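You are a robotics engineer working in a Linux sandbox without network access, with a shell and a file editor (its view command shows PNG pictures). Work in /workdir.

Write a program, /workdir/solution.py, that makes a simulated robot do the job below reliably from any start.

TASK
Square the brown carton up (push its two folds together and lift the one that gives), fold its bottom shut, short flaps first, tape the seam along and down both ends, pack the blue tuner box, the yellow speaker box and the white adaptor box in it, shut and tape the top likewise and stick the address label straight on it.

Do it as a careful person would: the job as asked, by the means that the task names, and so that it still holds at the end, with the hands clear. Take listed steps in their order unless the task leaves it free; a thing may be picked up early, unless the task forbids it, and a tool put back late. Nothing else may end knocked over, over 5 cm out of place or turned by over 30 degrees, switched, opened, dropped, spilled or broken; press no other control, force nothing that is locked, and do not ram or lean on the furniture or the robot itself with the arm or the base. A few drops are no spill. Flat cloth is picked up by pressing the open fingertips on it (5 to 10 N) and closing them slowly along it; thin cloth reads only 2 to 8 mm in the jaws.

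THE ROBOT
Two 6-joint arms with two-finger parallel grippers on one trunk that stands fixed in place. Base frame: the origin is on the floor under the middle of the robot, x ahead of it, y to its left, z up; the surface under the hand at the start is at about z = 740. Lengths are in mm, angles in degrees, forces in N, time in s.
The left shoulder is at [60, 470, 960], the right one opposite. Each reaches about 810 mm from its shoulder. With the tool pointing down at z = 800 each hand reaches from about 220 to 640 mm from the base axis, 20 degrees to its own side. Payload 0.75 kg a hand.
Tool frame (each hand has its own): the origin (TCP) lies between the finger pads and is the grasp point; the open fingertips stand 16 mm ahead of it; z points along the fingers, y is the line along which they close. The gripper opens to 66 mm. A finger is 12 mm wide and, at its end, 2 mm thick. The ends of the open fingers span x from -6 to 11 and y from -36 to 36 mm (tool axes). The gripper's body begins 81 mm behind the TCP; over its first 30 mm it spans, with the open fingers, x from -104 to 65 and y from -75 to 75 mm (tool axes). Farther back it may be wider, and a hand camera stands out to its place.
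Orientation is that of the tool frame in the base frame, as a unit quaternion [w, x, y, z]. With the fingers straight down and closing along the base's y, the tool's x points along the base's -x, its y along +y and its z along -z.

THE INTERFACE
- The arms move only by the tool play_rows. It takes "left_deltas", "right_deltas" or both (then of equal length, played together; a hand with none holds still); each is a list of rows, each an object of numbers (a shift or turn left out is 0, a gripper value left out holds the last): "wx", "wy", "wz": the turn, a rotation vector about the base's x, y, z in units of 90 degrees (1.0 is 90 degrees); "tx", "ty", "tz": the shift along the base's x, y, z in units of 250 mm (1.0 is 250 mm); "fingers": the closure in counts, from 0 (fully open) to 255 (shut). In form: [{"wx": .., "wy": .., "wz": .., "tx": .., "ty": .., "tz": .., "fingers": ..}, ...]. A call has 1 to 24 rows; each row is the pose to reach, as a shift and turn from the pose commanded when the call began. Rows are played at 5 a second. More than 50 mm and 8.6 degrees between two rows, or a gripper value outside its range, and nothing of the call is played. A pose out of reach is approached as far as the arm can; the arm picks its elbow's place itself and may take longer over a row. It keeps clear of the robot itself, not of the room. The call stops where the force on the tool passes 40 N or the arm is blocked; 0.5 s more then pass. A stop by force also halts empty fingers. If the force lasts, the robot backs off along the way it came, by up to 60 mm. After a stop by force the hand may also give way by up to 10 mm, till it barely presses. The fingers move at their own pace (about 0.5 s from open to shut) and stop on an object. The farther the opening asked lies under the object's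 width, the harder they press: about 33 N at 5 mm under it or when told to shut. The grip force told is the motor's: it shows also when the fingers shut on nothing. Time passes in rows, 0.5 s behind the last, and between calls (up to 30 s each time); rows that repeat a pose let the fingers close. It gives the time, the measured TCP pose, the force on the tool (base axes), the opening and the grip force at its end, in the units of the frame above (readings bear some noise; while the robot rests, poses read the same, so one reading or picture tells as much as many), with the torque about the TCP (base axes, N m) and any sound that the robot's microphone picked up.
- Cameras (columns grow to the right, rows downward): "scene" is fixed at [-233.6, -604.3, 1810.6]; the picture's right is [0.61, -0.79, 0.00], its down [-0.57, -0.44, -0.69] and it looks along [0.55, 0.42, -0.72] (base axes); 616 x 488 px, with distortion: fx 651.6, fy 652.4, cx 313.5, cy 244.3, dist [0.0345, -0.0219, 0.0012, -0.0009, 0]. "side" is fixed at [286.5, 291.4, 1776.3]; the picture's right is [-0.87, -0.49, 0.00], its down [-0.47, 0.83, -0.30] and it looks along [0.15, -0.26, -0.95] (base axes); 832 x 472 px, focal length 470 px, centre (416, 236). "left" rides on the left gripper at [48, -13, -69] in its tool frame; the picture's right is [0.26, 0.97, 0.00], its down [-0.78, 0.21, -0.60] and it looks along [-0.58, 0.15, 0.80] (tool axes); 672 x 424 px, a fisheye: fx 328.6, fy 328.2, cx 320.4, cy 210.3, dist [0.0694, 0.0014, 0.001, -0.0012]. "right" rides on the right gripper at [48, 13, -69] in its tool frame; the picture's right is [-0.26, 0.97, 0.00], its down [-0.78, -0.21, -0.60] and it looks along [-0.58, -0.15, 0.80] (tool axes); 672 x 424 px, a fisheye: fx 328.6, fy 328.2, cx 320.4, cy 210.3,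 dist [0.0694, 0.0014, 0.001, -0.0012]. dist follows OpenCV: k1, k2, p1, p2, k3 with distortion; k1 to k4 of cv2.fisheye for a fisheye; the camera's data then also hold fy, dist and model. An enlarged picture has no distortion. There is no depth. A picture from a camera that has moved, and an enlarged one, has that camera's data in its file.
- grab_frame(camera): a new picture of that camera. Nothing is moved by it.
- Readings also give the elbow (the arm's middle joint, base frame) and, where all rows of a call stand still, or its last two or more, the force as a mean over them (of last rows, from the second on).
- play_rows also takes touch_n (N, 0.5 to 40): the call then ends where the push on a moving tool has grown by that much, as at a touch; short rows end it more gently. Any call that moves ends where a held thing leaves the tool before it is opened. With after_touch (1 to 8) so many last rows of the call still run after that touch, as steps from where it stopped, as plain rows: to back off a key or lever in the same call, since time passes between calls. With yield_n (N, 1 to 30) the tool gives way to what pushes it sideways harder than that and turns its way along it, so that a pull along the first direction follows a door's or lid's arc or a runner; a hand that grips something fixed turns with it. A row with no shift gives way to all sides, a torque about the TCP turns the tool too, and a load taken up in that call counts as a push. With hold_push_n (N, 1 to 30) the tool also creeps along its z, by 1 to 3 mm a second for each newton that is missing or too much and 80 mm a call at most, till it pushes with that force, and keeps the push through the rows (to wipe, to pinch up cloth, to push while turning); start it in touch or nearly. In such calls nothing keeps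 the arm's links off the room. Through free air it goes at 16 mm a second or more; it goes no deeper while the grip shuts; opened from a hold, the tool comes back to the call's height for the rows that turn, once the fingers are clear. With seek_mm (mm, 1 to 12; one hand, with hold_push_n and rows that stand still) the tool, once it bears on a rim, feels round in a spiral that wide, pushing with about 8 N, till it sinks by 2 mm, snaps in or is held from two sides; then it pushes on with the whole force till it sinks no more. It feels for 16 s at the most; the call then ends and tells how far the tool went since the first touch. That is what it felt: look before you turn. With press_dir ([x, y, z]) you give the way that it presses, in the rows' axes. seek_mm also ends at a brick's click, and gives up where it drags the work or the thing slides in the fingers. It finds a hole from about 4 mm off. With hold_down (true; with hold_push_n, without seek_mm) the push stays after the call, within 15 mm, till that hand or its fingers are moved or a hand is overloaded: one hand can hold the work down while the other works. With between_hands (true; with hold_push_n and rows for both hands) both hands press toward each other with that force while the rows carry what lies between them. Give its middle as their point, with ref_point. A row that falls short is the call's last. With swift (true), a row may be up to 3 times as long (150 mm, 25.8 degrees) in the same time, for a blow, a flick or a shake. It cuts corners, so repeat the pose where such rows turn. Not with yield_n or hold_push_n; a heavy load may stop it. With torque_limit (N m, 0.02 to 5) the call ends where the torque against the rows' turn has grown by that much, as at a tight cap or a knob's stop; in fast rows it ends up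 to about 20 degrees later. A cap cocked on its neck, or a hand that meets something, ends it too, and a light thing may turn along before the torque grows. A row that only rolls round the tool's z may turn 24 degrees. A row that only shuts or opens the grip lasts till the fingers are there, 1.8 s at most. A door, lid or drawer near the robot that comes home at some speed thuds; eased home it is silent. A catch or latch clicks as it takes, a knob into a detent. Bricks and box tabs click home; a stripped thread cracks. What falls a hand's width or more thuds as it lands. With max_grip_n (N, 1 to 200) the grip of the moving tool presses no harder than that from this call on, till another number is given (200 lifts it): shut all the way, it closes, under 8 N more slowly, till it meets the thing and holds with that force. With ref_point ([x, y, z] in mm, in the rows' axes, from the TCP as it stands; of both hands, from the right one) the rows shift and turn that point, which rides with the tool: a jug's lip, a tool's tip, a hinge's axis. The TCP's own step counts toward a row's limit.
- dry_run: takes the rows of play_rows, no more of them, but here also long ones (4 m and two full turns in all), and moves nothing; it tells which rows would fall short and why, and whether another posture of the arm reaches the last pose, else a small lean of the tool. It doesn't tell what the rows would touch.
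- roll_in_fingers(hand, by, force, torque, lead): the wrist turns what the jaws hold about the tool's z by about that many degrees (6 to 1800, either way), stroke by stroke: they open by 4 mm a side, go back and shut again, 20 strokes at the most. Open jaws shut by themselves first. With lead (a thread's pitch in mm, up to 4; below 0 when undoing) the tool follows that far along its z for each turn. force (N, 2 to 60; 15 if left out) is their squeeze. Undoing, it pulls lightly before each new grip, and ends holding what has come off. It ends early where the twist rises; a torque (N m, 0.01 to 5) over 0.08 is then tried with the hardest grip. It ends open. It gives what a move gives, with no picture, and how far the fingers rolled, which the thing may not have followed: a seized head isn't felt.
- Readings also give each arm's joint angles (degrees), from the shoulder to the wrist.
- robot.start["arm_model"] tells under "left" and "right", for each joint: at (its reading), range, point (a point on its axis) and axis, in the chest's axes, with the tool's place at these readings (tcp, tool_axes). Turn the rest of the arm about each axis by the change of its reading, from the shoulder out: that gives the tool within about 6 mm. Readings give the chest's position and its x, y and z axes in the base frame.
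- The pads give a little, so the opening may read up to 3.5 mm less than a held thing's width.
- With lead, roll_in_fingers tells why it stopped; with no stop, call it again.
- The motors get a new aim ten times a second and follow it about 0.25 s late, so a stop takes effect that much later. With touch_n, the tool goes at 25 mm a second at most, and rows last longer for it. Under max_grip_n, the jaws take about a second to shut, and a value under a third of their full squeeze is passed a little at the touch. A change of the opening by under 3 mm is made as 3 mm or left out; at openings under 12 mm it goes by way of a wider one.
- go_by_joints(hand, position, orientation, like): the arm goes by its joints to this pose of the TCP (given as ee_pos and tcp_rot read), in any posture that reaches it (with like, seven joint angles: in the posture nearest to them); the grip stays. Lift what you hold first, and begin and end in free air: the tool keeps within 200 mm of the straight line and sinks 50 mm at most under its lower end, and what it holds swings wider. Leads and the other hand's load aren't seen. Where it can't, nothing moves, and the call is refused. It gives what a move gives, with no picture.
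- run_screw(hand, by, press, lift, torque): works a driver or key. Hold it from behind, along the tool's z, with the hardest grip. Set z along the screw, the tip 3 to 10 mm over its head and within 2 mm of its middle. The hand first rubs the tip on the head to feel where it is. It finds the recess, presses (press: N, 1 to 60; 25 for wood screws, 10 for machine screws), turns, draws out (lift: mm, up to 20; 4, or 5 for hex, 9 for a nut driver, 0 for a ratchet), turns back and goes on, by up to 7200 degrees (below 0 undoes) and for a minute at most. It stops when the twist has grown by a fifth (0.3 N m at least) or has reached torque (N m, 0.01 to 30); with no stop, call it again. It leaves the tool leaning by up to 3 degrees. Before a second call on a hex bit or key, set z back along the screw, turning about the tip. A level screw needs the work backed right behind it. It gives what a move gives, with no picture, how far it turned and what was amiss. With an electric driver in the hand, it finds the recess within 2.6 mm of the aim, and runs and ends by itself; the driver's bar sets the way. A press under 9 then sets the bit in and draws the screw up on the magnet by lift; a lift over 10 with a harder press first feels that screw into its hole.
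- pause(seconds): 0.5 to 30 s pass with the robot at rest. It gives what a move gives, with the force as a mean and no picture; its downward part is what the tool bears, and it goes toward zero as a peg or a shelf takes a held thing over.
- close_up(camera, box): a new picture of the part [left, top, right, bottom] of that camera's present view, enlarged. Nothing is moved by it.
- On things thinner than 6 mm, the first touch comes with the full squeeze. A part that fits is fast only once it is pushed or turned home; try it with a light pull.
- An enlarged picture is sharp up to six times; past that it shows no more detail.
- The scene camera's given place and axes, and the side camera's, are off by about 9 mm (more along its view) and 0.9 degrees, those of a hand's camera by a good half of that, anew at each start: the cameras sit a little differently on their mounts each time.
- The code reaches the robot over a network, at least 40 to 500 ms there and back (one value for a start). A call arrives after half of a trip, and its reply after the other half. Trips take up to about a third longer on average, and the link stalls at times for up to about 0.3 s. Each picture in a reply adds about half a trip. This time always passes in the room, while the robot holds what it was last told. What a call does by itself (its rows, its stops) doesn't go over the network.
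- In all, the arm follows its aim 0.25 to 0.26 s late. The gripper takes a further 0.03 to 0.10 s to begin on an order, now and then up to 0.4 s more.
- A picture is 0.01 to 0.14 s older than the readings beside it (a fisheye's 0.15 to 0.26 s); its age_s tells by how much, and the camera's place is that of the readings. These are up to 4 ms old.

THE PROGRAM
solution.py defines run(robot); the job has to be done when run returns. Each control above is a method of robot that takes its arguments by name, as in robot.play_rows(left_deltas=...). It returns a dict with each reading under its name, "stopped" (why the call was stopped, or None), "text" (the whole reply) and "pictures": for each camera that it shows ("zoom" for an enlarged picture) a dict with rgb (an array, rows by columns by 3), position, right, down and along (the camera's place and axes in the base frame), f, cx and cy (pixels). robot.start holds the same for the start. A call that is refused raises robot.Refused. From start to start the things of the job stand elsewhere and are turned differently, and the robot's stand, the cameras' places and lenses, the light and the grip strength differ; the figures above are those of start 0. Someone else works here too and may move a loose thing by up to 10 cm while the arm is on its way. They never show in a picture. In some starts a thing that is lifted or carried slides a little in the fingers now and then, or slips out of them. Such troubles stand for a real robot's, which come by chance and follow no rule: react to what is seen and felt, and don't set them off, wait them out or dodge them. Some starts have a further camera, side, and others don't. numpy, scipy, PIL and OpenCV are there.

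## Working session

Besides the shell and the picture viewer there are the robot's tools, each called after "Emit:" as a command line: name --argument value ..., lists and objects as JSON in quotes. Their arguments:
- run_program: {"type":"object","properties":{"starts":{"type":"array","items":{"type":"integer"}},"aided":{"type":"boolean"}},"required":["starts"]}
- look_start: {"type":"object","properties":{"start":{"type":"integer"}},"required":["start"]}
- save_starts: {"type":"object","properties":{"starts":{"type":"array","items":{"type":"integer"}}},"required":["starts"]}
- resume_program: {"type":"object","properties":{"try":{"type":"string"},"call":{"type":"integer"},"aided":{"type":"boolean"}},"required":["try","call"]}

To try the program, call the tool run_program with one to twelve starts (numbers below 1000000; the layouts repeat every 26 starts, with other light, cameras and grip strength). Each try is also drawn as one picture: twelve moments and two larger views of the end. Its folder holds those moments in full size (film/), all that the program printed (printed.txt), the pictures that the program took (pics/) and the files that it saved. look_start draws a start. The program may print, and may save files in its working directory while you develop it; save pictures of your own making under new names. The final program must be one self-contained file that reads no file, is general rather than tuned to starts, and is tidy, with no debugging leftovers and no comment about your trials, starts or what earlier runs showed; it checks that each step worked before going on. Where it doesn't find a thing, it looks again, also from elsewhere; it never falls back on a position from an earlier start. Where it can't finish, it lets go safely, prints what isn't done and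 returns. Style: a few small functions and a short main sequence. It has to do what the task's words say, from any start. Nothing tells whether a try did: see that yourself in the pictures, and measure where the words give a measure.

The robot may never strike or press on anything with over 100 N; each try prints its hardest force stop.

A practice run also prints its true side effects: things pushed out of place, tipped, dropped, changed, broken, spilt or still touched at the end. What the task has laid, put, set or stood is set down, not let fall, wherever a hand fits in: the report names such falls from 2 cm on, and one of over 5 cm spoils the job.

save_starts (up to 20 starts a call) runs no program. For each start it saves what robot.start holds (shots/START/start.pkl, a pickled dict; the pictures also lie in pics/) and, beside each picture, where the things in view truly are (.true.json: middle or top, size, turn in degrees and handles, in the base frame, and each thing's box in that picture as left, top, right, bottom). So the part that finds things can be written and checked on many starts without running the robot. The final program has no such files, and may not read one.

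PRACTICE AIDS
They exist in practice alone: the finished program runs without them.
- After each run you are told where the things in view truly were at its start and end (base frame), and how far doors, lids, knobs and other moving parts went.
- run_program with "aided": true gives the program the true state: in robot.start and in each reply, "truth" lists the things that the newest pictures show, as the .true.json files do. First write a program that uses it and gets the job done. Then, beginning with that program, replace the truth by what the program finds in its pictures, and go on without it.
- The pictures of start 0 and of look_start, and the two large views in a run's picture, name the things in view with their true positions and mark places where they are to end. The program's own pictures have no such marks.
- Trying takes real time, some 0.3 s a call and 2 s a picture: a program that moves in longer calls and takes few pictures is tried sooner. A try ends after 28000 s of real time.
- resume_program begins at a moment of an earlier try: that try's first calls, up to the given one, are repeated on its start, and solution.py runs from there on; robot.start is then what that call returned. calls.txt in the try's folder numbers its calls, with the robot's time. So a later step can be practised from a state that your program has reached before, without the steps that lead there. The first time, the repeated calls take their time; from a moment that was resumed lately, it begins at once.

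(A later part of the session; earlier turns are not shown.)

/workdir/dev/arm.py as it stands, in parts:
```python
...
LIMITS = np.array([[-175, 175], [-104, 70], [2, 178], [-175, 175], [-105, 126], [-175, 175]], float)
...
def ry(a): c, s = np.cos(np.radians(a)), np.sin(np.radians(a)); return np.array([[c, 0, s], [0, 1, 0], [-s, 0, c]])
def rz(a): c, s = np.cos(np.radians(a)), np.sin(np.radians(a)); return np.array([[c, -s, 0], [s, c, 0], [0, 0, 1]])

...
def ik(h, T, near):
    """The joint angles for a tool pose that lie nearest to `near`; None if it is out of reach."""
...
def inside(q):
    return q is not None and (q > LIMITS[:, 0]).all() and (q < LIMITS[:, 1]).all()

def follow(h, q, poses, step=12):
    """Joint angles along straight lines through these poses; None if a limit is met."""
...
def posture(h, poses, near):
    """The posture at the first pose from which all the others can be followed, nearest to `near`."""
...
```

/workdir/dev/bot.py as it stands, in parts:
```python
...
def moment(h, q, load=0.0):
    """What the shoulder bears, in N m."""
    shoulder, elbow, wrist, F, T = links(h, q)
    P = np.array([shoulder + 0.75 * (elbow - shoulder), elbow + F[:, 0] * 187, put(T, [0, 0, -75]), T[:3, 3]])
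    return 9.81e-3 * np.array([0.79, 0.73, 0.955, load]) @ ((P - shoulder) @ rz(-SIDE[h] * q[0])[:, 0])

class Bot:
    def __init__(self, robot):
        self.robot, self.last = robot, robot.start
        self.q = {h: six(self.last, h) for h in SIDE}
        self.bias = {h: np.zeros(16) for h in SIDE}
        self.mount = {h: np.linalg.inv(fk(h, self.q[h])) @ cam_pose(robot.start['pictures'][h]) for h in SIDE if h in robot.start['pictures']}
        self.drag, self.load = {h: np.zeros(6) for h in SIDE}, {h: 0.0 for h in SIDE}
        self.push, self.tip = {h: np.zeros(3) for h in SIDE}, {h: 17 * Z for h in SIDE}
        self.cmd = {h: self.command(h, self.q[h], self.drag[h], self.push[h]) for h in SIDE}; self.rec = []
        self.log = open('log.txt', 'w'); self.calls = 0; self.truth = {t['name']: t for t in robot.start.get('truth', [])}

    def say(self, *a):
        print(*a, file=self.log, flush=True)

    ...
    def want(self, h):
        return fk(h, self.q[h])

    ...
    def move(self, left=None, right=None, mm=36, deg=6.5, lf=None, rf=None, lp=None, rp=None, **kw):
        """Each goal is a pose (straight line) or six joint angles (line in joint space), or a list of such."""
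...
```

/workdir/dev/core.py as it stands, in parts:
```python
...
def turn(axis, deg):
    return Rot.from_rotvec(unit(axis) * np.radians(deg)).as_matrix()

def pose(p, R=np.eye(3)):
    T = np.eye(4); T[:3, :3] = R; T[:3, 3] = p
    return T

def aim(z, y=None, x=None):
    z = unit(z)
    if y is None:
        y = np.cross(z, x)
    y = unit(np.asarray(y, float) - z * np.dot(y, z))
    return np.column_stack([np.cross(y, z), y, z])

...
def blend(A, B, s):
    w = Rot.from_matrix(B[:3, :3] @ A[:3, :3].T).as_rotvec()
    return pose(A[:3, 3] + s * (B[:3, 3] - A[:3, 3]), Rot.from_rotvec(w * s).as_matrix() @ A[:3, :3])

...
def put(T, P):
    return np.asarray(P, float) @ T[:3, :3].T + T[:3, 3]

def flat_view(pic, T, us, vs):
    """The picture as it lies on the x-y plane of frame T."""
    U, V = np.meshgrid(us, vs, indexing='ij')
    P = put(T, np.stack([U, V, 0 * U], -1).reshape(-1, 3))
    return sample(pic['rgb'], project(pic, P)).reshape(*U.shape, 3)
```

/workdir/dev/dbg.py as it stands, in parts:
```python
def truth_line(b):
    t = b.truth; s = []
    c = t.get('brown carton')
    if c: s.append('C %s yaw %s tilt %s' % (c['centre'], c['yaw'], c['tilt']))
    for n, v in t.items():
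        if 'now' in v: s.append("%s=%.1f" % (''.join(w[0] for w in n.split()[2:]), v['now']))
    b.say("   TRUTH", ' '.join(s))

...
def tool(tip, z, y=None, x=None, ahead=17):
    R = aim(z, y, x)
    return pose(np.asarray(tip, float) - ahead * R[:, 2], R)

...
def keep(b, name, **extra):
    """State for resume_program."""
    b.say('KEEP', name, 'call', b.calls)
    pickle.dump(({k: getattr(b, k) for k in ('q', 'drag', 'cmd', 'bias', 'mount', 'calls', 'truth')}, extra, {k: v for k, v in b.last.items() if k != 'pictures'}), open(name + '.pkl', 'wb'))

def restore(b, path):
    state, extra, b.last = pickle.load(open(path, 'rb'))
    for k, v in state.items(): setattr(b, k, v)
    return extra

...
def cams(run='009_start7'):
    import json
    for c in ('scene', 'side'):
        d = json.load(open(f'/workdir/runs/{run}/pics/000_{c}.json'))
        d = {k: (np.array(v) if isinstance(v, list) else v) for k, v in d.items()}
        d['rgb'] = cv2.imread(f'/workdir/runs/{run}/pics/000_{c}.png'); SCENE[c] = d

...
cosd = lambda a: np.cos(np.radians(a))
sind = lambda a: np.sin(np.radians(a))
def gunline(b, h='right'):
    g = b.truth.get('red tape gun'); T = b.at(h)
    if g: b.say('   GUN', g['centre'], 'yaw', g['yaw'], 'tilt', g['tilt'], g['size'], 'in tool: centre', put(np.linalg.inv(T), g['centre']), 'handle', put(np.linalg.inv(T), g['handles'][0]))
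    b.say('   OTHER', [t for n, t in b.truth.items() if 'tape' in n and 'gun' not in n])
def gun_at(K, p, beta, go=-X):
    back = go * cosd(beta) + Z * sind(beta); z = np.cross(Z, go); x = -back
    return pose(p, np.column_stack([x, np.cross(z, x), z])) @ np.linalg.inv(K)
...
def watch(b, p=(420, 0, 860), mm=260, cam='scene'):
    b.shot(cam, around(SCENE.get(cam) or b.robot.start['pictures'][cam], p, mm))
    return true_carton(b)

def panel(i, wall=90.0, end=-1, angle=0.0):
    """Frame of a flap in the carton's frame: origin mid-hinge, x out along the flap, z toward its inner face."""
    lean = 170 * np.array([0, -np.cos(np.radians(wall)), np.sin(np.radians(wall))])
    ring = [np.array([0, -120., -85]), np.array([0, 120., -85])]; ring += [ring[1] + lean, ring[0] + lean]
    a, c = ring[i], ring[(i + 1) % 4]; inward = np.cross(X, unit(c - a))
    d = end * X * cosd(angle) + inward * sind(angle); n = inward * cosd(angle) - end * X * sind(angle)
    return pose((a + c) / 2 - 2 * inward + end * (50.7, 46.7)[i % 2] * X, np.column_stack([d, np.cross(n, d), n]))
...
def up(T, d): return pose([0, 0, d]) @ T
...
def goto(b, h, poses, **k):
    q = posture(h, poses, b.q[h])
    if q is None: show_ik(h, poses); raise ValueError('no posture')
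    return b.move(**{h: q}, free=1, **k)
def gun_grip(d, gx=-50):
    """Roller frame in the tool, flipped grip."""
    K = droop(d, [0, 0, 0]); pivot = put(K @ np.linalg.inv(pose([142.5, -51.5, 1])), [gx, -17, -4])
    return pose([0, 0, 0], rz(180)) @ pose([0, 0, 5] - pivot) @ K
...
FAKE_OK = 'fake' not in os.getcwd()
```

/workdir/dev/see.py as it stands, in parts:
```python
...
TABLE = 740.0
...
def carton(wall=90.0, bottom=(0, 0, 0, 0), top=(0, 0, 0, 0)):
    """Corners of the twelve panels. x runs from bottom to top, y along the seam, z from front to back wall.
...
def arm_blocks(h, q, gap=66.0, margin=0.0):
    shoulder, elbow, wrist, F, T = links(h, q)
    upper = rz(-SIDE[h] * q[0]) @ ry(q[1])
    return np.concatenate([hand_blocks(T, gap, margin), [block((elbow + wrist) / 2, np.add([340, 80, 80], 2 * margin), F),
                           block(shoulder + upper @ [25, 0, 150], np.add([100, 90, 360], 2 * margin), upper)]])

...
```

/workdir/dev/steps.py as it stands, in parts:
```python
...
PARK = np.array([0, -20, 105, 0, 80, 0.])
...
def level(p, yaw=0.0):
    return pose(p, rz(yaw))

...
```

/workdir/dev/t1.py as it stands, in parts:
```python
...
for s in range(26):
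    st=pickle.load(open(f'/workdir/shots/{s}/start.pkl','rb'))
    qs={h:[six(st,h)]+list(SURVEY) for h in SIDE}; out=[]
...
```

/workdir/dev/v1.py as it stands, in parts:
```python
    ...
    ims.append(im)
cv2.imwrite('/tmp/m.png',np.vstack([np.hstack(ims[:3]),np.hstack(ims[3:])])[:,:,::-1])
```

```bash
cd /workdir/dev; cat > e29.py <<'E'
def quarter(b, C, xp, zc, lean, s, x_to):
    go = C[:3, 1]; P0 = put(C, [xp, 0, zc]); body = put(C, carton(90, [90] * 4)).reshape(-1, 3) - P0
    def held(a, lift, t):
        R = turn(go, -a); z = TABLE - (body @ R.T)[:, 2].min() + lift
        return pose([P0[0] + t * (x_to - P0[0]), P0[1], z], R) @ pose(-P0)
    L = lambda M, d=0: M @ C @ tool([xp, 124 + d + 6 * abs(sind(lean)), zc], [sind(lean), -cosd(lean), 0], y=[0, 0, s])
    R = lambda M, d=0: tool(put(M @ C, [xp, -124 - d - 1, zc]), go * cosd(12) - Z * sind(12), x=-Z)
    Ms = [held(0, 14, 0)] + [held(a, 14, a / 90) for a in (15, 30, 45, 60, 75, 90)]; I, E = np.eye(4), held(90, 1, 1)
    b.move(left=posture('left', [up(L(I, 30), 60), L(I, 25)] + [L(M) for M in Ms], b.q['left']), right=posture('right', [up(R(I, 30), 60), R(I, 25)] + [R(M) for M in Ms], b.q['right']), lf=0, rf=255, free=1)
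    b.move(left=L(I, 20), right=R(I, 20), mm=15, free=1)
    b.move(left=L(I), right=R(I), mm=4, lp=-14 * go, rp=14 * go)
    b.move(left=[L(M) for M in Ms[:4]], right=[R(M) for M in Ms[:4]], mm=6, deg=4); watch(b)
    b.move(left=[L(M) for M in Ms[4:]], right=[R(M) for M in Ms[4:]], mm=6, deg=4); watch(b)
    b.move(left=L(E), right=R(E), mm=4)
    b.move(left=L(E, 25), right=R(E, 25), mm=5, lp=0 * Y, rp=0 * Y)
    b.move(left=up(L(E, 30), 60), right=up(R(E, 30), 60), mm=20, free=1)
    c, _ = watch(b)
    return c if FAKE_OK and c is not None else held(90, 0, 1) @ C

def upright(p, yaw): return pose([p[0], p[1], TABLE + 52.7], rz(yaw) @ np.column_stack([-Z, Y, X]))
OVER = pose([0, 0, 0], ry(180))
def boxes(b, W):
    for n in ('blue tuner box', 'yellow speaker box', 'white adaptor box'):
        t = b.truth.get(n)
        if t and t['centre'][1] < 230: p = put(np.linalg.inv(W), t['centre']); b.say('   BOX', n[:5], 'up %.0f y %.0f z %.0f' % (44.7 - p[0], p[1], p[2]), 'yaw', t['yaw'], 'tilt', t['tilt'])
def work(b, W, cam='scene'):
    c, s = watch(b, W[:3, 3] + 50 * Z, 230, cam); W = c @ OVER if FAKE_OK and c is not None else W
    boxes(b, W); return W

def run(robot):
    b = Bot(robot); C = restore(b, '/workdir/runs/043_start7/round.pkl')['C']; cams()
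    C = quarter(b, C, 5, 35, 0, 1, 420); keep(b, 'lying', C=C)
    if FAKE_OK and abs(C[2, 2]) < 0.95: return
    C = quarter(b, C, 26, 30, -12, -1, 385); keep(b, 'upright', C=C)
    if FAKE_OK and C[2, 0] < 0.95: return
    W, G = C @ OVER, upright([410, 0], 48)
    grip = lambda C: tool(put(C @ panel(0), [86.5 - 25, 0, 0]), -Z * cosd(25) + C[:3, 1] * sind(25), x=C[:3, 1])
    b.move(left=up(b.want('left'), 100), right=up(b.want('right'), 130), rf=100)
    b.move(left=PARK, right=posture('right', [up(grip(W), 60), grip(W), grip(G)], b.q['right']), free=1)
    b.move(right=grip(W), mm=15); b.move(right=[grip(W)] * 3, rf=255)
    b.move(right=[up(grip(W), 12)] + [up(grip(blend(W, G, t)), 12) for t in (.33, .66, 1)], mm=12, deg=4); b.move(right=grip(G), mm=5)
    b.move(right=[grip(G)] * 3, rf=100); b.move(right=up(grip(G), 70), mm=15); b.move(right=PARK, free=1)
    W = work(b, G); keep(b, 'turned', W=W)
    go, side = W[:3, 1], W[:3, 2]; floor = put(W, [44.7, 0, 0])
    for p, yaw, size, y, z, tilt in (([547, 318, 768], -86, [120, 50, 40], 55, 3, 12), ([452, 317, 766], -89, [110, 42, 36], 61, 43, 13), ([352, 316, 772], -92, [140, 54, 48], -8, -2, 0)):
        B = level(p, yaw + 180); K = pose([-21, 0, size[2] / 2 - 3], aim([-sind(25), 0, -cosd(25)], x=X))
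        D = pose(floor + go * y + Z * (z + size[2] / 2 + size[1] / 2 * sind(tilt)), turn(side, tilt * np.sign(np.cross(side, -Z) @ go)) @ np.column_stack([side, np.cross(Z, side), Z]))
        A = pose(floor + go * (y - 15 * tilt / 12) + Z * 225, D[:3, :3])
        goto(b, 'left', [up(B @ K, 120), B @ K, up(B @ K, 220), A @ K, D @ K], lf=0)
        b.move(left=up(B @ K, 40), free=1); b.move(left=up(B @ K, 35), free=1); b.move(left=B @ K, mm=8)
        b.move(left=[B @ K] * 6, lf=255, max_grip_n=15)
        b.move(left=[up(B @ K, 30)], mm=10); b.move(left=[up(B @ K, 220), A @ K], mm=25, free=1)
        b.move(left=blend(A, D, .5) @ K, mm=12); work(b, W, 'side'); b.move(left=D @ K, mm=8); work(b, W, 'side')
        b.move(left=[D @ K] * 4, lf=255 * (1 - (size[1] + 8) / 66))
        b.move(left=A @ K, mm=12); b.move(left=up(B @ K, 220), free=1); W2 = work(b, W, 'side')
    keep(b, 'packed', W=W2)
E
./mk.sh core.py arm.py see.py bot.py steps.py dbg.py e29.py; python3 fake.py 2>&1 | grep '#\|Err\|ik' | sed 's/  */ /g' | cut -c1-170
```

```text
 #255 n=32 l q [ 11. 34. 111. -79. -82. 34.] low 121 tip 79 blue 35 r q [ 17. 33. 100. 91. 71. -131.] low 133 tip 132 feeder 79 | 308
 #256 n=5 l q [ 12. 44. 108. -77. -83. 27.] low 67 tip 67 yellow 23 r q [ 18. 41. 99. 94. 71. -139.] low 85 tip 85 feeder 52 | 288
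 #257 n=6 l q [ 15. 44. 107. -74. -81. 28.] low 66 tip 66 yellow 23 r q [ 21. 42. 97. 96. 69. -138.] low 85 tip 85 feeder 53 | 248
 #258 n=16 l q [ 16. 32. 114. -75. -80. -12.] low 71 tip 71 yellow 29 r q [ 22. 31. 102. 94. 68. -132.] low 90 tip 90 feeder 61 | 248
 #260 n=14 l q [ 17. 40. 116. -72. -82. -67.] low 62 tip 62 white 12 r q [ 23. 37. 107. 99. 68. -143.] low 92 tip 92 feeder 64 | 250
 #262 n=4 l q [ 17. 42. 115. -72. -83. -69.] low 49 tip 49 yellow 5 r q [ 23. 39. 106. 100. 69. -145.] low 79 tip 79 feeder 52 | 250
 #263 n=6 l q [ 13. 42. 117. -76. -84. -69.] low 49 tip 49 yellow 5 r q [ 20. 38. 108. 98. 71. -146.] low 79 tip 79 feeder 46 | 300
 #264 n=4 l q [ 12. 31. 120. -77. -83. -62.] low 64 tip 64 white 12 r q [ 19. 29. 109. 94. 70. -137.] low 94 tip 94 feeder 61 | 310
 #266 n=28 l q [ 10. 39. 104. -89. -89. 128.] low 101 tip 101 white 55 r q [ 18. 32. 104. 93. 71. -135.] low 133 tip 133 feeder 73 | 310
 #267 n=5 l q [ 12. 48. 100. -88. -89. 121.] low 43 tip 43 yellow -1 r q [ 19. 41. 102. 96. 70. -143.] low 73 tip 73 feeder 40 | 290
 #268 n=6 l q [ 14. 49. 99. -86. -87. 122.] low 43 tip 43 yellow -1 r q [ 22. 42. 101. 98. 69. -142.] low 73 tip 73 feeder 41 | 251
 #269 n=15 l q [ 16. 34. 112. -87. -77. 80.] low 48 tip 48 yellow 4 r q [ 23. 34. 108. 99. 68. -142.] low 77 tip 77 feeder 49 | 249
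 #271 n=13 l q [ 19. 38. 123. -73. -72. 19.] low 47 tip 47 white -8 r q [ 25. 41. 113. 105. 69. -154.] low 46 tip 46 feeder 50 | 248
 #273 n=4 l q [ 19. 40. 123. -73. -72. 17.] low 34 tip 34 white -18 r q [ 25. 43. 112. 106. 70. -156.] low 33 tip 33 feeder 44 | 248
 #274 n=6 l q [ 15. 40. 124. -77. -74. 16.] low 34 tip 34 white -22 r q [ 21. 43. 114. 103. 72. -157.] low 33 tip 33 feeder 41 | 298
 #275 n=4 l q [ 14. 28. 127. -80. -72. 25.] low 49 tip 49 white -7 r q [ 21. 32. 117. 100. 70. -149.] low 48 tip 48 feeder 48 | 308
 #277 n=4 l q [ 14. 11. 126. -86. -70. 44.] low 119 tip 119 white 63 r q [ 21. 13. 114. 91. 68. -126.] low 126 tip 126 feeder 94 | 309
 #278 n=33 l q [ 0. -20. 105. 0. 80. 0.] low 198 tip 198 white 142 r q [ 56. 27. 71. 16. 63. 138.] low 214 tip 203 feeder 169 | 358
 #279 n=5 r q [ 56. 29. 78. 18. 53. 135.] low 216 tip 162 oboard 236 | 378
 #280 n=3 r q [ 56. 29. 78. 18. 53. 135.] low 216 tip 162 oboard 237 | 378
 #281 n=14 r q [44. 31. 73. 25. 79. 80.] low 222 tip 168 feeder 188 | 447
 #282 n=3 r q [44. 32. 74. 26. 77. 79.] low 216 tip 162 feeder 179 | 451
 #283 n=3 r q [44. 32. 74. 26. 77. 79.] low 216 tip 162 feeder 179 | 451
 #284 n=5 r q [44. 29. 65. 25. 88. 84.] low 230 tip 176 feeder 190 | 429
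 #285 n=14 r q [ 0. -20. 105. 0. 80. 0.] low 302 tip 243 feeder 221 | 788
 ik [548. 297. 905.] [ 3. -42. -91.] [ 10. 31. 78. 26. 67. -85.]
 ik [548. 297. 785.] [ 3. -42. -91.] [ 10. 43. 83. 31. 52. -95.]
 ik [ 548. 297. 1005.] [ 3. -42. -91.] [ 10. 27. 65. 24. 82. -78.]
 ik [369. 9. 990.] [-42. -19. -89.] None
 ik [358. 19. 793.] [-42. -19. -89.] [ 47. 56. 54. 26. 80. -89.]
 if q is None: show_ik(h, poses); raise ValueError('no posture')
ValueError: no posture
```

```bash
cd /workdir/dev; python3 - <<'E'
s=open('e29.py').read()
s=s.replace("def quarter(b, C, xp, zc, lean, s, x_to):","def quarter(b, C, xp, zc, lean, s, to):")
s=s.replace("pose([P0[0] + t * (x_to - P0[0]), P0[1], z], R)","pose([*(P0[:2] + t * (np.array(to) - P0[:2])), z], R)")
s=s.replace("[held(a, 14, a / 90) for a in (15, 30, 45, 60, 75, 90)]","[held(0, 14, 1)] + [held(a, 14, 1) for a in (22, 45, 60, 75, 90)]")
s=s.replace("5, 35, 0, 1, 420)","5, 35, 0, 1, (410, -35))").replace("-12, -1, 385)","-12, -1, (375, -35))")
s=s.replace("""        A = pose(floor + go * (y - 15 * tilt / 12) + Z * 225, D[:3, :3])
""","""        A = pose(floor + go * 25 + Z * 222, turn(side, -12 * np.sign(np.cross(side, -Z) @ go)) @ np.column_stack([side, np.cross(Z, side), Z]))
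        M = pose(floor + go * (y - 6 * tilt / 12) + Z * 125, D[:3, :3])
""")
s=s.replace("A @ K, D @ K], lf=0)","A @ K, M @ K, D @ K], lf=0)").replace("b.move(left=blend(A, D, .5) @ K, mm=12)","b.move(left=M @ K, mm=12, free=1)").replace("b.move(left=A @ K, mm=12); b.move(left=up(B","b.move(left=[M @ K, A @ K], mm=12); b.move(left=up(B")
open('e29.py','w').write(s)
E
./mk.sh core.py arm.py see.py bot.py steps.py dbg.py e29.py; python3 fake.py 2>&1 | grep '#\|Err\|ik' | sed 's/  */ /g; s/\. / /g' | cut -c1-150 | awk 'NR<17 || NR>25'
```

```text
 #255 n=32 l q [ 11 34 111 -79 -82 34.] low 121 tip 79 blue 35 r q [ 17 33 100 91 71 -131.] low 133 tip 132 feeder 79 | 308
 #256 n=5 l q [ 12 44 108 -77 -83 27.] low 67 tip 67 yellow 23 r q [ 18 41 99 94 71 -139.] low 85 tip 85 feeder 52 | 288
 #257 n=6 l q [ 15 44 107 -74 -81 28.] low 66 tip 66 yellow 23 r q [ 21 42 97 96 69 -138.] low 85 tip 85 feeder 53 | 248
 #258 n=29 l q [ 26 31 115 -66 -75 -15.] low 71 tip 71 yellow 29 r q [ 15 25 114 92 73 -138.] low 90 tip 90 feeder 48 | 248
 #260 n=13 l q [ 26 41 113 -64 -78 -67.] low 62 tip 62 white 41 r q [ 15 34 114 94 73 -147.] low 92 tip 92 feeder 47 | 250
 #262 n=4 l q [ 26 43 112 -64 -78 -68.] low 49 tip 49 white 31 r q [ 15 36 113 95 73 -149.] low 79 tip 79 feeder 45 | 250
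 #263 n=6 l q [ 23 42 115 -67 -81 -69.] low 49 tip 49 white 15 r q [ 11 35 114 92 75 -149.] low 79 tip 79 feeder 39 | 300
 #264 n=4 l q [ 22 32 118 -69 -78 -62.] low 64 tip 64 white 16 r q [ 11 26 115 89 76 -140.] low 94 tip 94 feeder 42 | 310
 #266 n=28 l q [ 19 39 102 -83 -84 128.] low 101 tip 101 white 54 r q [ 10 29 110 88 76 -139.] low 133 tip 133 feeder 54 | 310
 #267 n=5 l q [ 20 49 99 -81 -84 122.] low 43 tip 43 yellow 33 r q [ 12 39 109 91 75 -147.] low 73 tip 73 feeder 19 | 290
 #268 n=6 l q [ 22 50 97 -79 -83 123.] low 43 tip 43 oboard 35 r q [ 14 39 108 93 73 -146.] low 73 tip 73 feeder 20 | 251
 #269 n=25 l q [ 27 33 115 -77 -72 77.] low 48 tip 48 white 36 r q [ 17 28 122 96 73 -149.] low 77 tip 77 feeder 28 | 249
 #271 n=13 l q [ 29 39 120 -64 -68 20.] low 47 tip 47 white 39 r q [ 17 39 120 99 74 -158.] low 46 tip 46 feeder 31 | 248
 #273 n=4 l q [ 29 41 119 -64 -68 18.] low 34 tip 34 white 26 r q [ 17 41 119 99 74 -160.] low 33 tip 33 feeder 28 | 248
 #274 n=6 l q [ 26 40 122 -67 -70 17.] low 34 tip 34 white 15 r q [ 12 41 120 96 75 -161.] low 33 tip 33 feeder 21 | 298
 #275 n=4 l q [ 25 29 125 -70 -67 25.] low 49 tip 49 white 14 r q [ 12 30 123 93 75 -152.] low 48 tip 48 feeder 25 | 308
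 #287 n=15 l q [ 10 31 78 26 67 -85.] low 197 tip 146 blue 99 | 663
 #288 n=3 l q [ 10 38 82 29 56 -91.] low 117 tip 66 blue 20 | 684
 #289 n=1 l q [ 10 39 83 30 56 -92.] low 112 tip 61 blue 15 | 686
 #290 n=5 l q [ 10 43 83 31 52 -95.] low 77 tip 26 blue 8 | 698
 #291 n=6 l q [ 10 43 83 31 52 -95.] low 77 tip 26 blue -20 | 698
 #292 n=4 l q [ 10 39 83 30 55 -92.] low 85 tip 34 blue -14 | 687
 #293 n=22 l q [ 48 33 61 25 74 -91.] low 131 tip 80 blue 32 | 358
 #294 n=9 l q [ 47 51 45 26 93 -83.] low 176 tip 131 white 205 | 358
 #296 n=13 l q [ 47 56 54 26 80 -89.] low 80 tip 34 oboard 139 | 400
 #298 n=4 l q [ 47 56 54 26 80 -89.] low 80 tip 28 oboard 139 | 400
 #299 n=18 l q [ 48 33 61 25 74 -91.] low 90 tip 39 oboard 146 | 358
 #300 n=10 l q [ 10 27 65 24 82 -78.] low 275 tip 224 blue 197 | 650
 #302 n=5 l q [ 13 16 104 29 57 -91.] low 193 tip 142 white 94 | 647
 #303 n=3 l q [ 13 25 108 35 46 -100.] low 113 tip 62 yellow 22 | 668
 #304 n=1 l q [ 13 26 108 35 46 -101.] low 108 tip 57 yellow 18 | 670
 #305 n=5 l q [ 13 31 108 38 41 -105.] low 73 tip 22 yellow 12 | 683
 #306 n=6 l q [ 13 31 108 38 41 -105.] low 73 tip 22 yellow -18 | 683
 #307 n=4 l q [ 13 26 108 35 45 -101.] low 81 tip 30 yellow -14 | 672
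 #308 n=21 l q [ 48 33 61 25 73 -91.] low 127 tip 76 yellow 32 | 358
 #309 n=9 l q [ 47 50 47 26 92 -83.] low 174 tip 129 white 201 | 361
 #311 n=8 l q [ 47 52 55 26 84 -87.] low 115 tip 69 oboard 160 | 386
 #313 n=4 l q [ 47 52 55 26 84 -87.] low 115 tip 64 oboard 160 | 386
 #314 n=14 l q [ 48 33 61 25 73 -91.] low 127 tip 76 oboard 169 | 358
 #315 n=9 l q [ 13 9 93 25 73 -83.] low 273 tip 223 white 184 | 633
 #317 n=5 l q [ 17 -0 124 30 54 -93.] low 205 tip 154 white 98 | 639
 #318 n=3 l q [ 17 11 129 39 40 -105.] low 125 tip 74 white 19 | 658
 #319 n=1 l q [ 17 12 129 40 39 -106.] low 120 tip 69 white 15 | 659
 #320 n=5 l q [ 17 18 130 46 34 -114.] low 85 tip 34 white 6 | 671
 #321 n=6 l q [ 17 18 130 46 34 -114.] low 85 tip 34 white -22 | 671
 #322 n=4 l q [ 17 12 129 41 39 -107.] low 93 tip 42 white -14 | 661
 #323 n=20 l q [ 48 32 60 25 74 -91.] low 139 tip 88 white 32 | 358
 #324 n=9 l q [ 47 57 32 25 89 -85.] low 186 tip 135 oboard 232 | 344
 #326 n=13 l q [ 47 63 41 26 75 -91.] low 83 tip 32 oboard 166 | 385
 #328 n=4 l q [ 47 63 41 26 75 -91.] low 83 tip 32 oboard 166 | 385
 #329 n=18 l q [ 48 32 60 25 74 -91.] low 95 tip 44 oboard 172 | 358
 #330 n=9 l q [ 17 -8 112 26 71 -82.] low 280 tip 228 white 192 | 628
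```

```bash
cd /workdir; cat > /tmp/t.py <<'E'
import json,glob,sys,pickle
sys.path.insert(0,'/workdir/dev')
from steps import *
tiles=[]
for s in range(26):
    T={}
    for f in glob.glob(f'/workdir/shots/{s}/pics/*.true.json'):
        d=json.load(open(f)); d=d if isinstance(d,list) else d.get('things',d)
        for t in d: T[t['name']]=t
    g=lambda n:('%4d %4d %4d'%(*T[n]['centre'][:2],T[n]['yaw']) if n in T else '   -    -    -')
    st=pickle.load(open(f'/workdir/shots/{s}/start.pkl','rb'))
    print('%2d'%s,'C',g('brown carton'),'|B',g('blue tuner box'),'|Y',g('yellow speaker box'),'|W',g('white adaptor box'),'|L',g('address label'),'|G',g('red tape gun'),'|P',g('packing board'),'side' if 'side' in st['pictures'] else '')
    im=flat_view(st['pictures']['scene'],level([0,0,740]),np.arange(800,150,-4.),np.arange(700,-700,-4.)).copy()
    for x in (200,300,400): im[int((800-x)/4),::3]=(255,0,0)
    cv2.putText(im,str(s),(3,14),0,.5,(255,255,0),1); tiles.append(im)
tiles+=[tiles[0]*0]*2
cv2.imwrite('/tmp/m.png',np.vstack([np.hstack(tiles[i:i+4]) for i in range(0,28,4)])[...,::-1])
E
python3 /tmp/t.py
```

```text
 0 C  432  -24  -88 |B  438  407    5 |Y  440  312    1 |W  442  212   -2 |L  522 -402  -89 |G    -    -    - |P    -    -    - side
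 1 C  467  125  -90 |B  572  380  -86 |Y  477  380  -90 |W  377  380  -93 |L  537 -265  -90 |G    -    -    - |P    -    -    - side
 2 C  410   59  -84 |B  584  369  -91 |Y  490  377  -94 |W  390  385  -98 |L  589 -297 -106 |G    -    -    - |P  507 -331 -106 side
 3 C  452    1  -78 |B  570  303  -82 |Y  475  296  -86 |W  376  289  -89 |L  545 -349  -93 |G    -    -    - |P    -    -    - side
 4 C    -    -    - |B  468  311   90 |Y  563  305   87 |W  663  298   83 |L  537 -365  -90 |G    -    -    - |P    -    -    - side
 5 C    -    -    - |B  480  423    4 |Y  482  328    1 |W  483  228   -2 |L  597 -410  -90 |G    -    -    - |P    -    -    - side
 6 C  454  100  -85 |B  653  377  -87 |Y  558  377  -90 |W  458  378  -93 |L  528 -251  -89 |G    -    -    - |P    -    -    - side
 7 C  391   70  -90 |B  547  318  -86 |Y  452  317  -89 |W  352  316  -92 |L  513 -354  -95 |G    -    -    - |P    -    -    - side
 8 C  419   97  -96 |B  414  551   14 |Y  431  458   11 |W  450  359    7 |L  558 -256  -98 |G    -    -    - |P    -    -    - side
 9 C    -    -    - |B  646  381  -87 |Y  551  382  -90 |W  451  383  -94 |L  597 -250  -97 |G    -    -    - |P    -    -    - side
10 C  480  158  -90 |B  576  454  -94 |Y  482  466  -97 |W  383  479 -100 |L  538 -205  -96 |G    -    -    - |P  463 -252  -96 side
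11 C  468  123  -86 |B  486  403   94 |Y  581  404   91 |W  681  405   88 |L  587 -265  -90 |G    -    -    - |P    -    -    - side
12 C  427   61  -91 |B  596  368  -76 |Y  503  352  -79 |W  404  334  -83 |L  555 -300  -89 |G    -    -    - |P    -    -    - side
13 C  501    9  -90 |B  349  337   93 |Y  444  337   90 |W  544  336   87 |L  536 -356  -93 |G    -    -    - |P    -    -    - side
14 C  467   86 -104 |B  583  354  -85 |Y  488  352  -88 |W  388  350  -92 |L  537 -315  -90 |G    -    -    - |P    -    -    - side
15 C  472  -36  -75 |B  584  227  -91 |Y  490  234  -94 |W  390  242  -97 |L  537 -415  -90 |G    -    -    - |P    -    -    - side
16 C  463  -40  -78 |B  580  267  -86 |Y  485  267  -89 |W  385  266  -93 |L  569 -408  -95 |G    -    -    - |P    -    -    - side
17 C    -    -    - |B  434  378    4 |Y  434  283    1 |W  434  183   -3 |L  537 -415  -90 |G    -    -    - |P    -    -    - side
18 C  428  117  -66 |B  550  379  -92 |Y  456  389  -96 |W  356  399  -99 |L  516 -260  -93 |G    -    -    - |P    -    -    - side
19 C  484  168 -107 |B  560  467  -79 |Y  466  455  -82 |W  367  441  -85 |L  559 -209  -91 |G    -    -    - |P    -    -    - side
20 C  447  140  -82 |B  435  359 -176 |Y  434  454 -179 |W  433  554  177 |L  537 -265  -90 |G    -    -    - |P    -    -    - side
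21 C  485   22  -83 |B  448  450   11 |Y  460  356    7 |W  472  257    4 |L  583 -357  -92 |G    -    -    - |P    -    -    - side
22 C  460  -17 -105 |B  595  287  -93 |Y  501  299  -97 |W  401  311 -100 |L  561 -348  -94 |G    -    -    - |P    -    -    - side
23 C    -    -    - |B  584  332  -96 |Y  491  348  -99 |W  392  365 -103 |L  532 -303  -89 |G    -    -    - |P    -    -    - side
24 C  467   75  -90 |B  572  330  -87 |Y  477  330  -90 |W  377  330  -93 |L  537 -315  -90 |G    -    -    - |P    -    -    - side
25 C  467   75  -90 |B  572  330  -86 |Y  477  330  -90 |W  377  330  -93 |L  537 -315  -90 |G    -    -    - |P    -    -    - side
```

View /tmp/m.png

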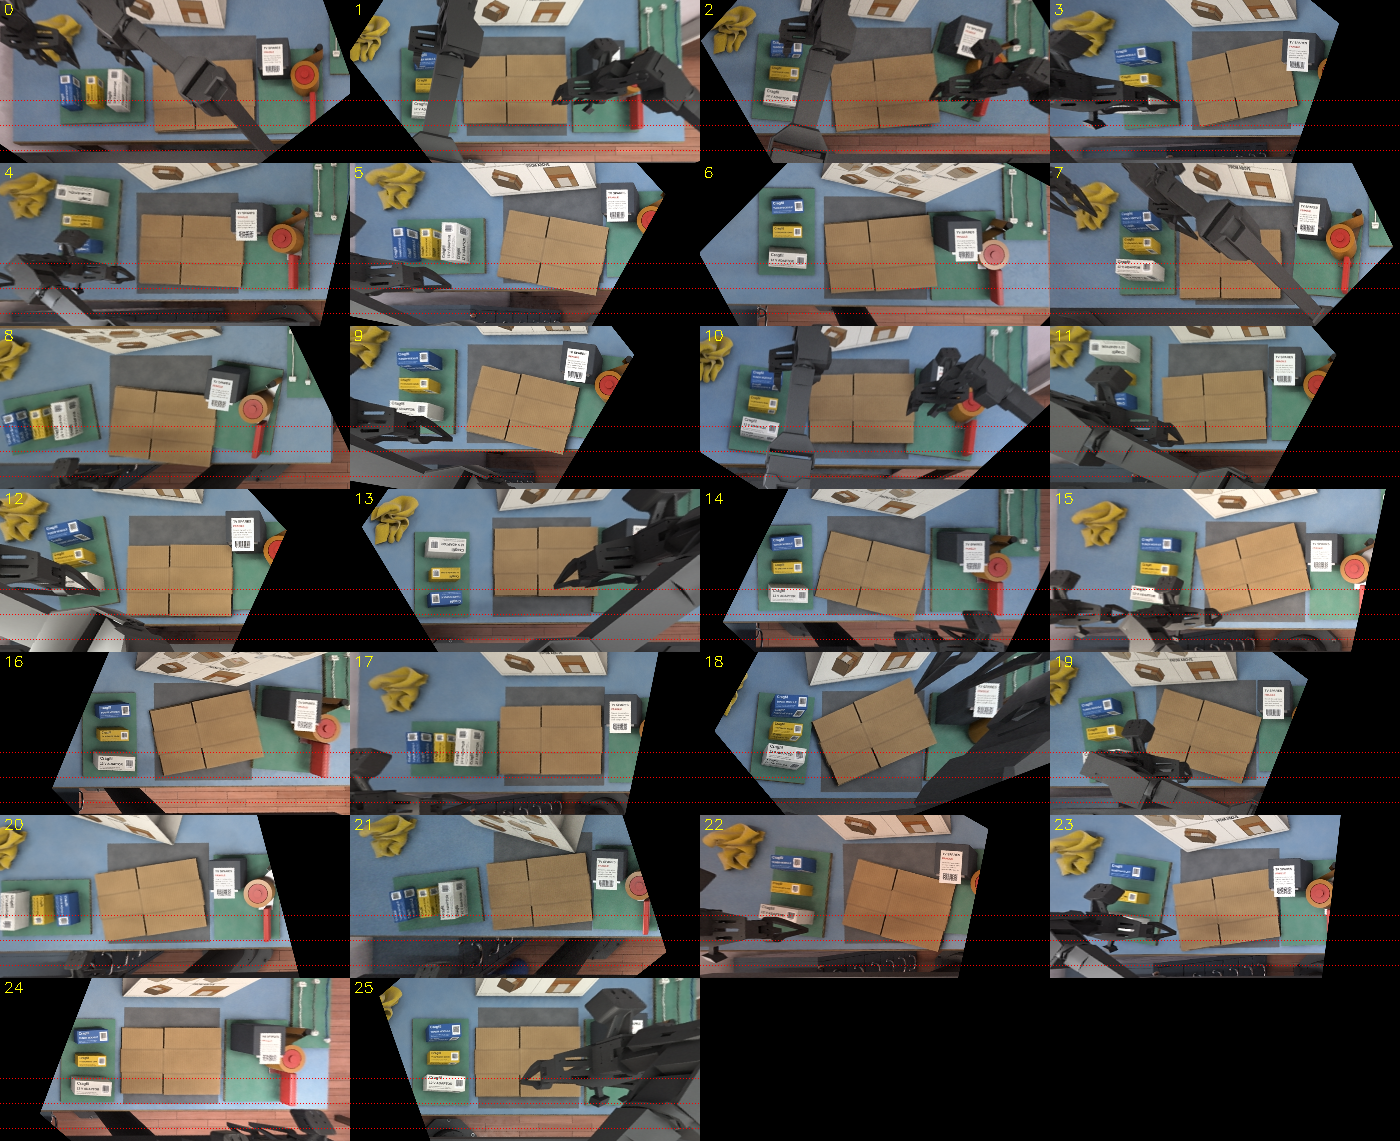

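```bash
cd /workdir/dev; cat > /tmp/s.py <<'E'
import sys; sys.path.insert(0,'/workdir/dev')
exec(open('/workdir/dev/steps.py').read()); exec(open('/workdir/dev/dbg.py').read())
K=pickle.load(open('/workdir/runs/035_start7/ready.pkl','rb'))[1]['K']; print(K[:3,3], gun_grip(-8)[:3,3])
def score(h,poses,load):
    best=None
    for seed in ([0,0,0,0,60,0],[0,0,0,0,-60,0],[0,0,0,90,60,0],[0,0,0,-90,60,0],[0,0,0,90,-60,0],[0,0,0,-90,-60,0]):
        q=ik(h,poses[0],np.array(seed,float))
        if q is None: return None
        q[[3,5]]=(q[[3,5]]+180)%360-180
        if not inside(q): continue
        Q=follow(h,q,poses[1:])
        if Q is None: continue
        Q=np.array([q]+Q); W=np.concatenate([arm_blocks(h,p)[:-1].reshape(-1,3) for p in Q[::2]])
        r=(max(moment(h,p,load) for p in Q), np.minimum(Q-LIMITS[:,0],LIMITS[:,1]-Q).min(), np.abs(Q[:,4]).min(), np.maximum(W[:,0]-190,W[:,2]-838).min())
        if best is None or r[1]>best[1]: best=r
    return best
for H in (930,845):
  print('top',H)
  for x in (385,415):
    for y in (-50,-10,30):
      s='%d %3d: '%(x,y)
      for yaw in (30,40,50,60,70,80):
        go=rz(yaw)@Y; side=rz(yaw)@X; top=np.array([x,y,H])
        def G(y,z,be,tw=0):
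            T=gun_at(K,top+go*y+Z*z,be,go); return pose(T[:3,3],turn(side,tw)@T[:3,:3])
        r=score('right',[G(*p) for p in ((-155,-55,94),(-138,-55,94,15),(-138,-2,94,20),(-126,22,90),(-10,12,90),(115,12,86),(138,10,76),(134,2,40),(132,-46,40,-14),(134,-46,58,-10),(160,-46,50))],.37)
        s+='   -----------   ' if r is None else ' %4.1f %2.0f %2.0f %3.0f |'%r
      print(s)
E
python3 /tmp/s.py
```

```text
[189.6  31.8 -27. ] [189.9  34.5 -26.7]
top 930
385 -50:  12.6 26 37 128 | 11.6 36 36 128 | 10.6 44 37 110 | 10.4 45 37 110 | 11.3 37 38 110 | 12.2 29 44 110 |
385 -10:  13.5 16 38 128 | 12.5 29 35 128 | 11.5 38 35 110 | 10.9 43 35 110 | 11.8 35 36 110 | 12.7 25 41 110 |
385  30:    -----------    13.4 20 33 128 | 12.4 31 32 128 | 11.4 40 33 128 | 12.3 31 34 110 | 13.2 21 38 110 |
415 -50:  12.8 25 36 110 | 11.7 35 35 128 | 10.7 44 36 110 | 11.1 41 36 110 | 12.0 32 38 110 | 12.8 22 46 110 |
415 -10:  13.7 15 36 110 | 12.6 28 33 128 | 11.6 38 34 128 | 11.5 38 34 110 | 12.4 30 36 128 | 13.3 18 42 110 |
415  30:    -----------    13.6 19 31 110 | 12.5 31 31 128 | 12.0 35 31 128 | 12.9 26 33 110 | 13.8 12 39 110 |
top 845
385 -50:  12.8 18 55  25 | 11.9 26 53  43 | 10.9 33 53  25 | 10.8 35 53  25 | 11.6 28 55  25 | 12.4 20 59  43 |
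385 -10:  13.7  9 54  25 | 12.7 20 50  25 | 11.8 28 50  25 | 11.2 33 50  43 | 12.1 26 52  25 | 12.9 17 56  25 |
385  30:    -----------    13.6 12 48  43 | 12.6 22 46  43 | 11.7 30 47  43 | 12.5 23 48  25 | 13.4 13 52  25 |
415 -50:  12.9 17 53  25 | 12.0 26 51  25 | 11.0 33 51  25 | 11.4 31 52  25 | 12.2 24 55  25 | 13.0 15 60  43 |
415 -10:  13.8  8 51  43 | 12.8 19 48  25 | 11.9 28 48  25 | 11.8 29 49  43 | 12.6 21 51  43 | 13.4 11 56  25 |
415  30:    -----------    13.7 12 46  25 | 12.7 22 44  25 | 12.2 26 45  25 | 13.1 18 47  25 | 13.9  6 52  25 |
```

```bash
cd /workdir/dev
python3 - <<'E'
s=open('e29.py').read()
s=s[:s.index("def run(robot)")]
s=s.replace("L(E, 25), right=R(E, 25)","L(E, 15), right=R(E, 15)").replace("up(L(E, 30), 60), right=up(R(E, 30), 60)","up(L(E, 18), 70), right=up(R(E, 18), 70)").replace("L(I, 30), 60), L(I, 25)","L(I, 20), 70), L(I, 20)").replace("R(I, 30), 60), R(I, 25)","R(I, 20), 70), R(I, 20)").replace("L(I, 20), right=R(I, 20)","L(I, 16), right=R(I, 16)")
open('f1.py','w').write(s)
E
cat > e29.py <<'E'
def run(robot):
    b = Bot(robot); C = restore(b, '/workdir/runs/043_start7/round.pkl')['C']; cams()
    C = quarter(b, C, 5, 35, 0, 1, (410, -35)); keep(b, 'lying', C=C)
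    if FAKE_OK and abs(C[2, 2]) < 0.95: return
    C = quarter(b, C, 26, 30, -12, -1, (375, -35)); keep(b, 'upright', C=C)
    if FAKE_OK and C[2, 0] < 0.95: return
    W = C @ OVER
    b.move(left=up(b.want('left'), 100), right=up(b.want('right'), 130), rf=100)
    b.move(left=PARK, right=PARK, free=1)
    go, side = W[:3, 1], W[:3, 2]; floor = put(W, [44.7, 0, 0])
    for p, yaw, size, y, z, tilt in (([547, 318, 768], -86, [120, 50, 40], 55, 3, 12), ([452, 317, 766], -89, [110, 42, 36], 61, 43, 13), ([352, 316, 772], -92, [140, 54, 48], -8, -2, 0)):
        B = level(p, yaw + 180); K = pose([-21, 0, size[2] / 2 - 3], aim([-sind(25), 0, -cosd(25)], x=X))
        R = np.column_stack([-side, -go, Z])
        D = pose(floor + go * y + Z * (z + size[2] / 2 + size[1] / 2 * sind(tilt)), turn(side, tilt) @ R)
        A = pose(floor + go * 25 + Z * 222, R); M = pose(floor + go * (y - 6 * tilt / 12) + Z * 125, D[:3, :3])
        goto(b, 'left', [up(B @ K, 120), B @ K, up(B @ K, 220), A @ K, M @ K, D @ K], lf=0)
        b.move(left=up(B @ K, 40), free=1); b.move(left=up(B @ K, 35), free=1); b.move(left=B @ K, mm=8)
        b.move(left=[B @ K] * 6, lf=255, max_grip_n=15)
        b.move(left=[up(B @ K, 30)], mm=10); b.move(left=[up(B @ K, 220), A @ K], mm=25, free=1)
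        b.move(left=M @ K, mm=12, free=1); b.move(left=D @ K, mm=8); work(b, W)
        b.move(left=[D @ K] * 4, lf=255 * (1 - (size[1] + 8) / 66))
        b.move(left=[M @ K, A @ K], mm=12); b.move(left=up(B @ K, 220), free=1); W2 = work(b, W, 'side')
    keep(b, 'packed', W=W2)
E
./mk.sh core.py arm.py see.py bot.py steps.py dbg.py f1.py e29.py; python3 fake.py 2>&1 | grep '#\|Err\|ik' | sed 's/  */ /g; s/\. / /g' | cut -c1-150 | awk 'NR>17 && NR<32 || /Err|ik/'
```

```text
 #278 n=29 l q [ 0 -20 105 0 80 0.] low 210 tip 210 white 158 r q [ 0 -20 105 0 80 0.] low 236 tip 236 feeder 173 | 788
 #279 n=15 l q [ 10 31 78 26 67 -85.] low 197 tip 146 blue 99 | 663
 #280 n=3 l q [ 10 38 82 29 56 -91.] low 117 tip 66 blue 20 | 684
 #281 n=1 l q [ 10 39 83 30 56 -92.] low 112 tip 61 blue 15 | 686
 #282 n=5 l q [ 10 43 83 31 52 -95.] low 77 tip 26 blue 8 | 698
 #283 n=6 l q [ 10 43 83 31 52 -95.] low 77 tip 26 blue -20 | 698
 #284 n=4 l q [ 10 39 83 30 55 -92.] low 85 tip 34 blue -14 | 687
 #285 n=22 l q [ 60 47 33 -22 87 61.] low 131 tip 80 blue 32 | 322
 #286 n=9 l q [ 61 52 43 -28 84 63.] low 177 tip 131 oboard 224 | 327
 #287 n=13 l q [ 60 57 52 -29 71 70.] low 80 tip 34 oboard 170 | 359
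 #289 n=4 l q [ 60 57 52 -29 71 70.] low 80 tip 28 oboard 156 | 359
 #290 n=18 l q [ 60 47 33 -22 87 61.] low 91 tip 39 oboard 160 | 322
 #291 n=14 l q [ 10 27 65 24 82 -78.] low 281 tip 230 blue 195 | 650
 #293 n=5 l q [ 13 16 104 29 57 -91.] low 193 tip 142 white 94 | 647
```

Emit:
resume_program --try "043_start7" --call 254 --aided true

```text
start 7: the program ran to its end; ended at 689 s after 71 calls; force stops 0; side effects: none; picture: runs/044_start7/film.png
truly, at the start (base frame, mm): brown carton middle [391.0, 70.0, 742.0], turned -90.0 degrees; blue tuner box middle [547.0, 318.0, 768.0], turned -86.0 degrees; brown carton inside top [346.0, 70.0, 829.0], turned -90.0 degrees; yellow speaker box middle [452.0, 317.0, 766.0], turned -89.0 degrees; white adaptor box middle [352.0, 316.0, 772.0], turned -92.0 degrees; address label middle [513.0, -354.0, 823.0], turned -95.0 degrees; brown carton back wall middle [391.0, -100.0, 752.0], turned to 178.0 degrees (shut 90.0, open 0.0); brown carton back bottom flap middle [298.0, -100.0, 752.0], turned to 0.1 degrees (shut 90.0, open 0.0); brown carton right wall middle [392.0, -135.0, 745.0], turned to 2.0 degrees (shut 90.0, open 0.0); brown carton right bottom flap middle [302.0, -136.0, 745.0], turned to -0.1 degrees (shut 90.0, open 0.0); brown carton back top flap middle [485.0, -99.0, 752.0], turned to 0.1 degrees (shut 90.0, open 0.0); order board middle [442.0, 317.0, 744.0], turned -89.0 degrees; brown carton right top flap middle [482.0, -135.0, 745.0], turned to -0.1 degrees (shut 90.0, open 0.0); brown carton front bottom flap middle [297.0, 69.0, 742.0], turned to -0.0 degrees (shut 90.0, open 0.0); brown carton left wall middle [390.0, 105.0, 749.0], turned to 2.0 degrees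 (shut 90.0, open 0.0); brown carton left bottom flap middle [300.0, 105.0, 749.0], turned to 0.1 degrees (shut 90.0, open 0.0)
truly, at the end (base frame, mm): brown carton middle [491.0, -21.0, 792.0], turned -86.0 degrees; blue tuner box middle [401.0, 31.0, 767.0], turned 5.0 degrees; brown carton inside top [404.0, -27.0, 748.0], turned -86.0 degrees; yellow speaker box middle [398.0, 42.0, 805.0], turned 2.0 degrees; white adaptor box middle [405.0, -35.0, 768.0], turned 4.0 degrees; address label middle [513.0, -354.0, 823.0], turned -95.0 degrees; brown carton left top flap middle [395.0, 93.0, 882.0], turned to -1.5 degrees (shut 90.0, open 0.0); order board middle [442.0, 317.0, 744.0], turned -89.0 degrees; brown carton left wall middle [395.0, 92.0, 792.0], turned to 88.2 degrees (shut 90.0, open 0.0); red tape gun middle [441.0, -476.0, 777.0], turned -10.0 degrees; brown carton back top flap middle [319.0, -39.0, 886.0], turned to 0.9 degrees (shut 90.0, open 0.0); brown carton left bottom flap middle [400.0, 49.0, 746.0], turned to 90.0 degrees (shut 90.0, open 0.0); brown carton front top flap middle [490.0, -21.0, 886.0], turned to 0.9 degrees (shut 90.0, open 0.0); packing board middle [439.0, -403.0, 744.0], turned -95.0 degrees; label feeder middle [539.0, -356.0, 785.0], turned -95.0 degrees; brown carton right top flap middle [414.0, -152.0, 882.0], turned to -1.3 degrees (shut 90.0, open 0.0)
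truly, parts that move: brown carton back wall turns from 90 (shut) to 0 (open) degrees: 178 at the start, 91.8 to 178 on the way, 91.8 at the end; brown carton back bottom flap turns from 90 (shut) to 0 (open) degrees: 0.1 at the start, 0.1 to 90.5 on the way, 90.3 at the end; brown carton right wall turns from 90 (shut) to 0 (open) degrees: 2 at the start, 2 to 88.2 on the way, 88.2 at the end; brown carton right bottom flap turns from 90 (shut) to 0 (open) degrees: -0.1 at the start, -0.1 to 99.6 on the way, 95.3 at the end; brown carton back top flap turns from 90 (shut) to 0 (open) degrees: 0.1 at the start, 0.1 to 1 on the way, 0.9 at the end; brown carton right top flap turns from 90 (shut) to 0 (open) degrees: -0.1 at the start, -1.3 to -0.1 on the way, -1.3 at the end; brown carton front bottom flap turns from 90 (shut) to 0 (open) degrees: -0 at the start, -0 to 90.4 on the way, 90.3 at the end; brown carton left wall turns from 90 (shut) to 0 (open) degrees: 2 at the start, 2 to 88.2 on the way, 88.2 at the end
```

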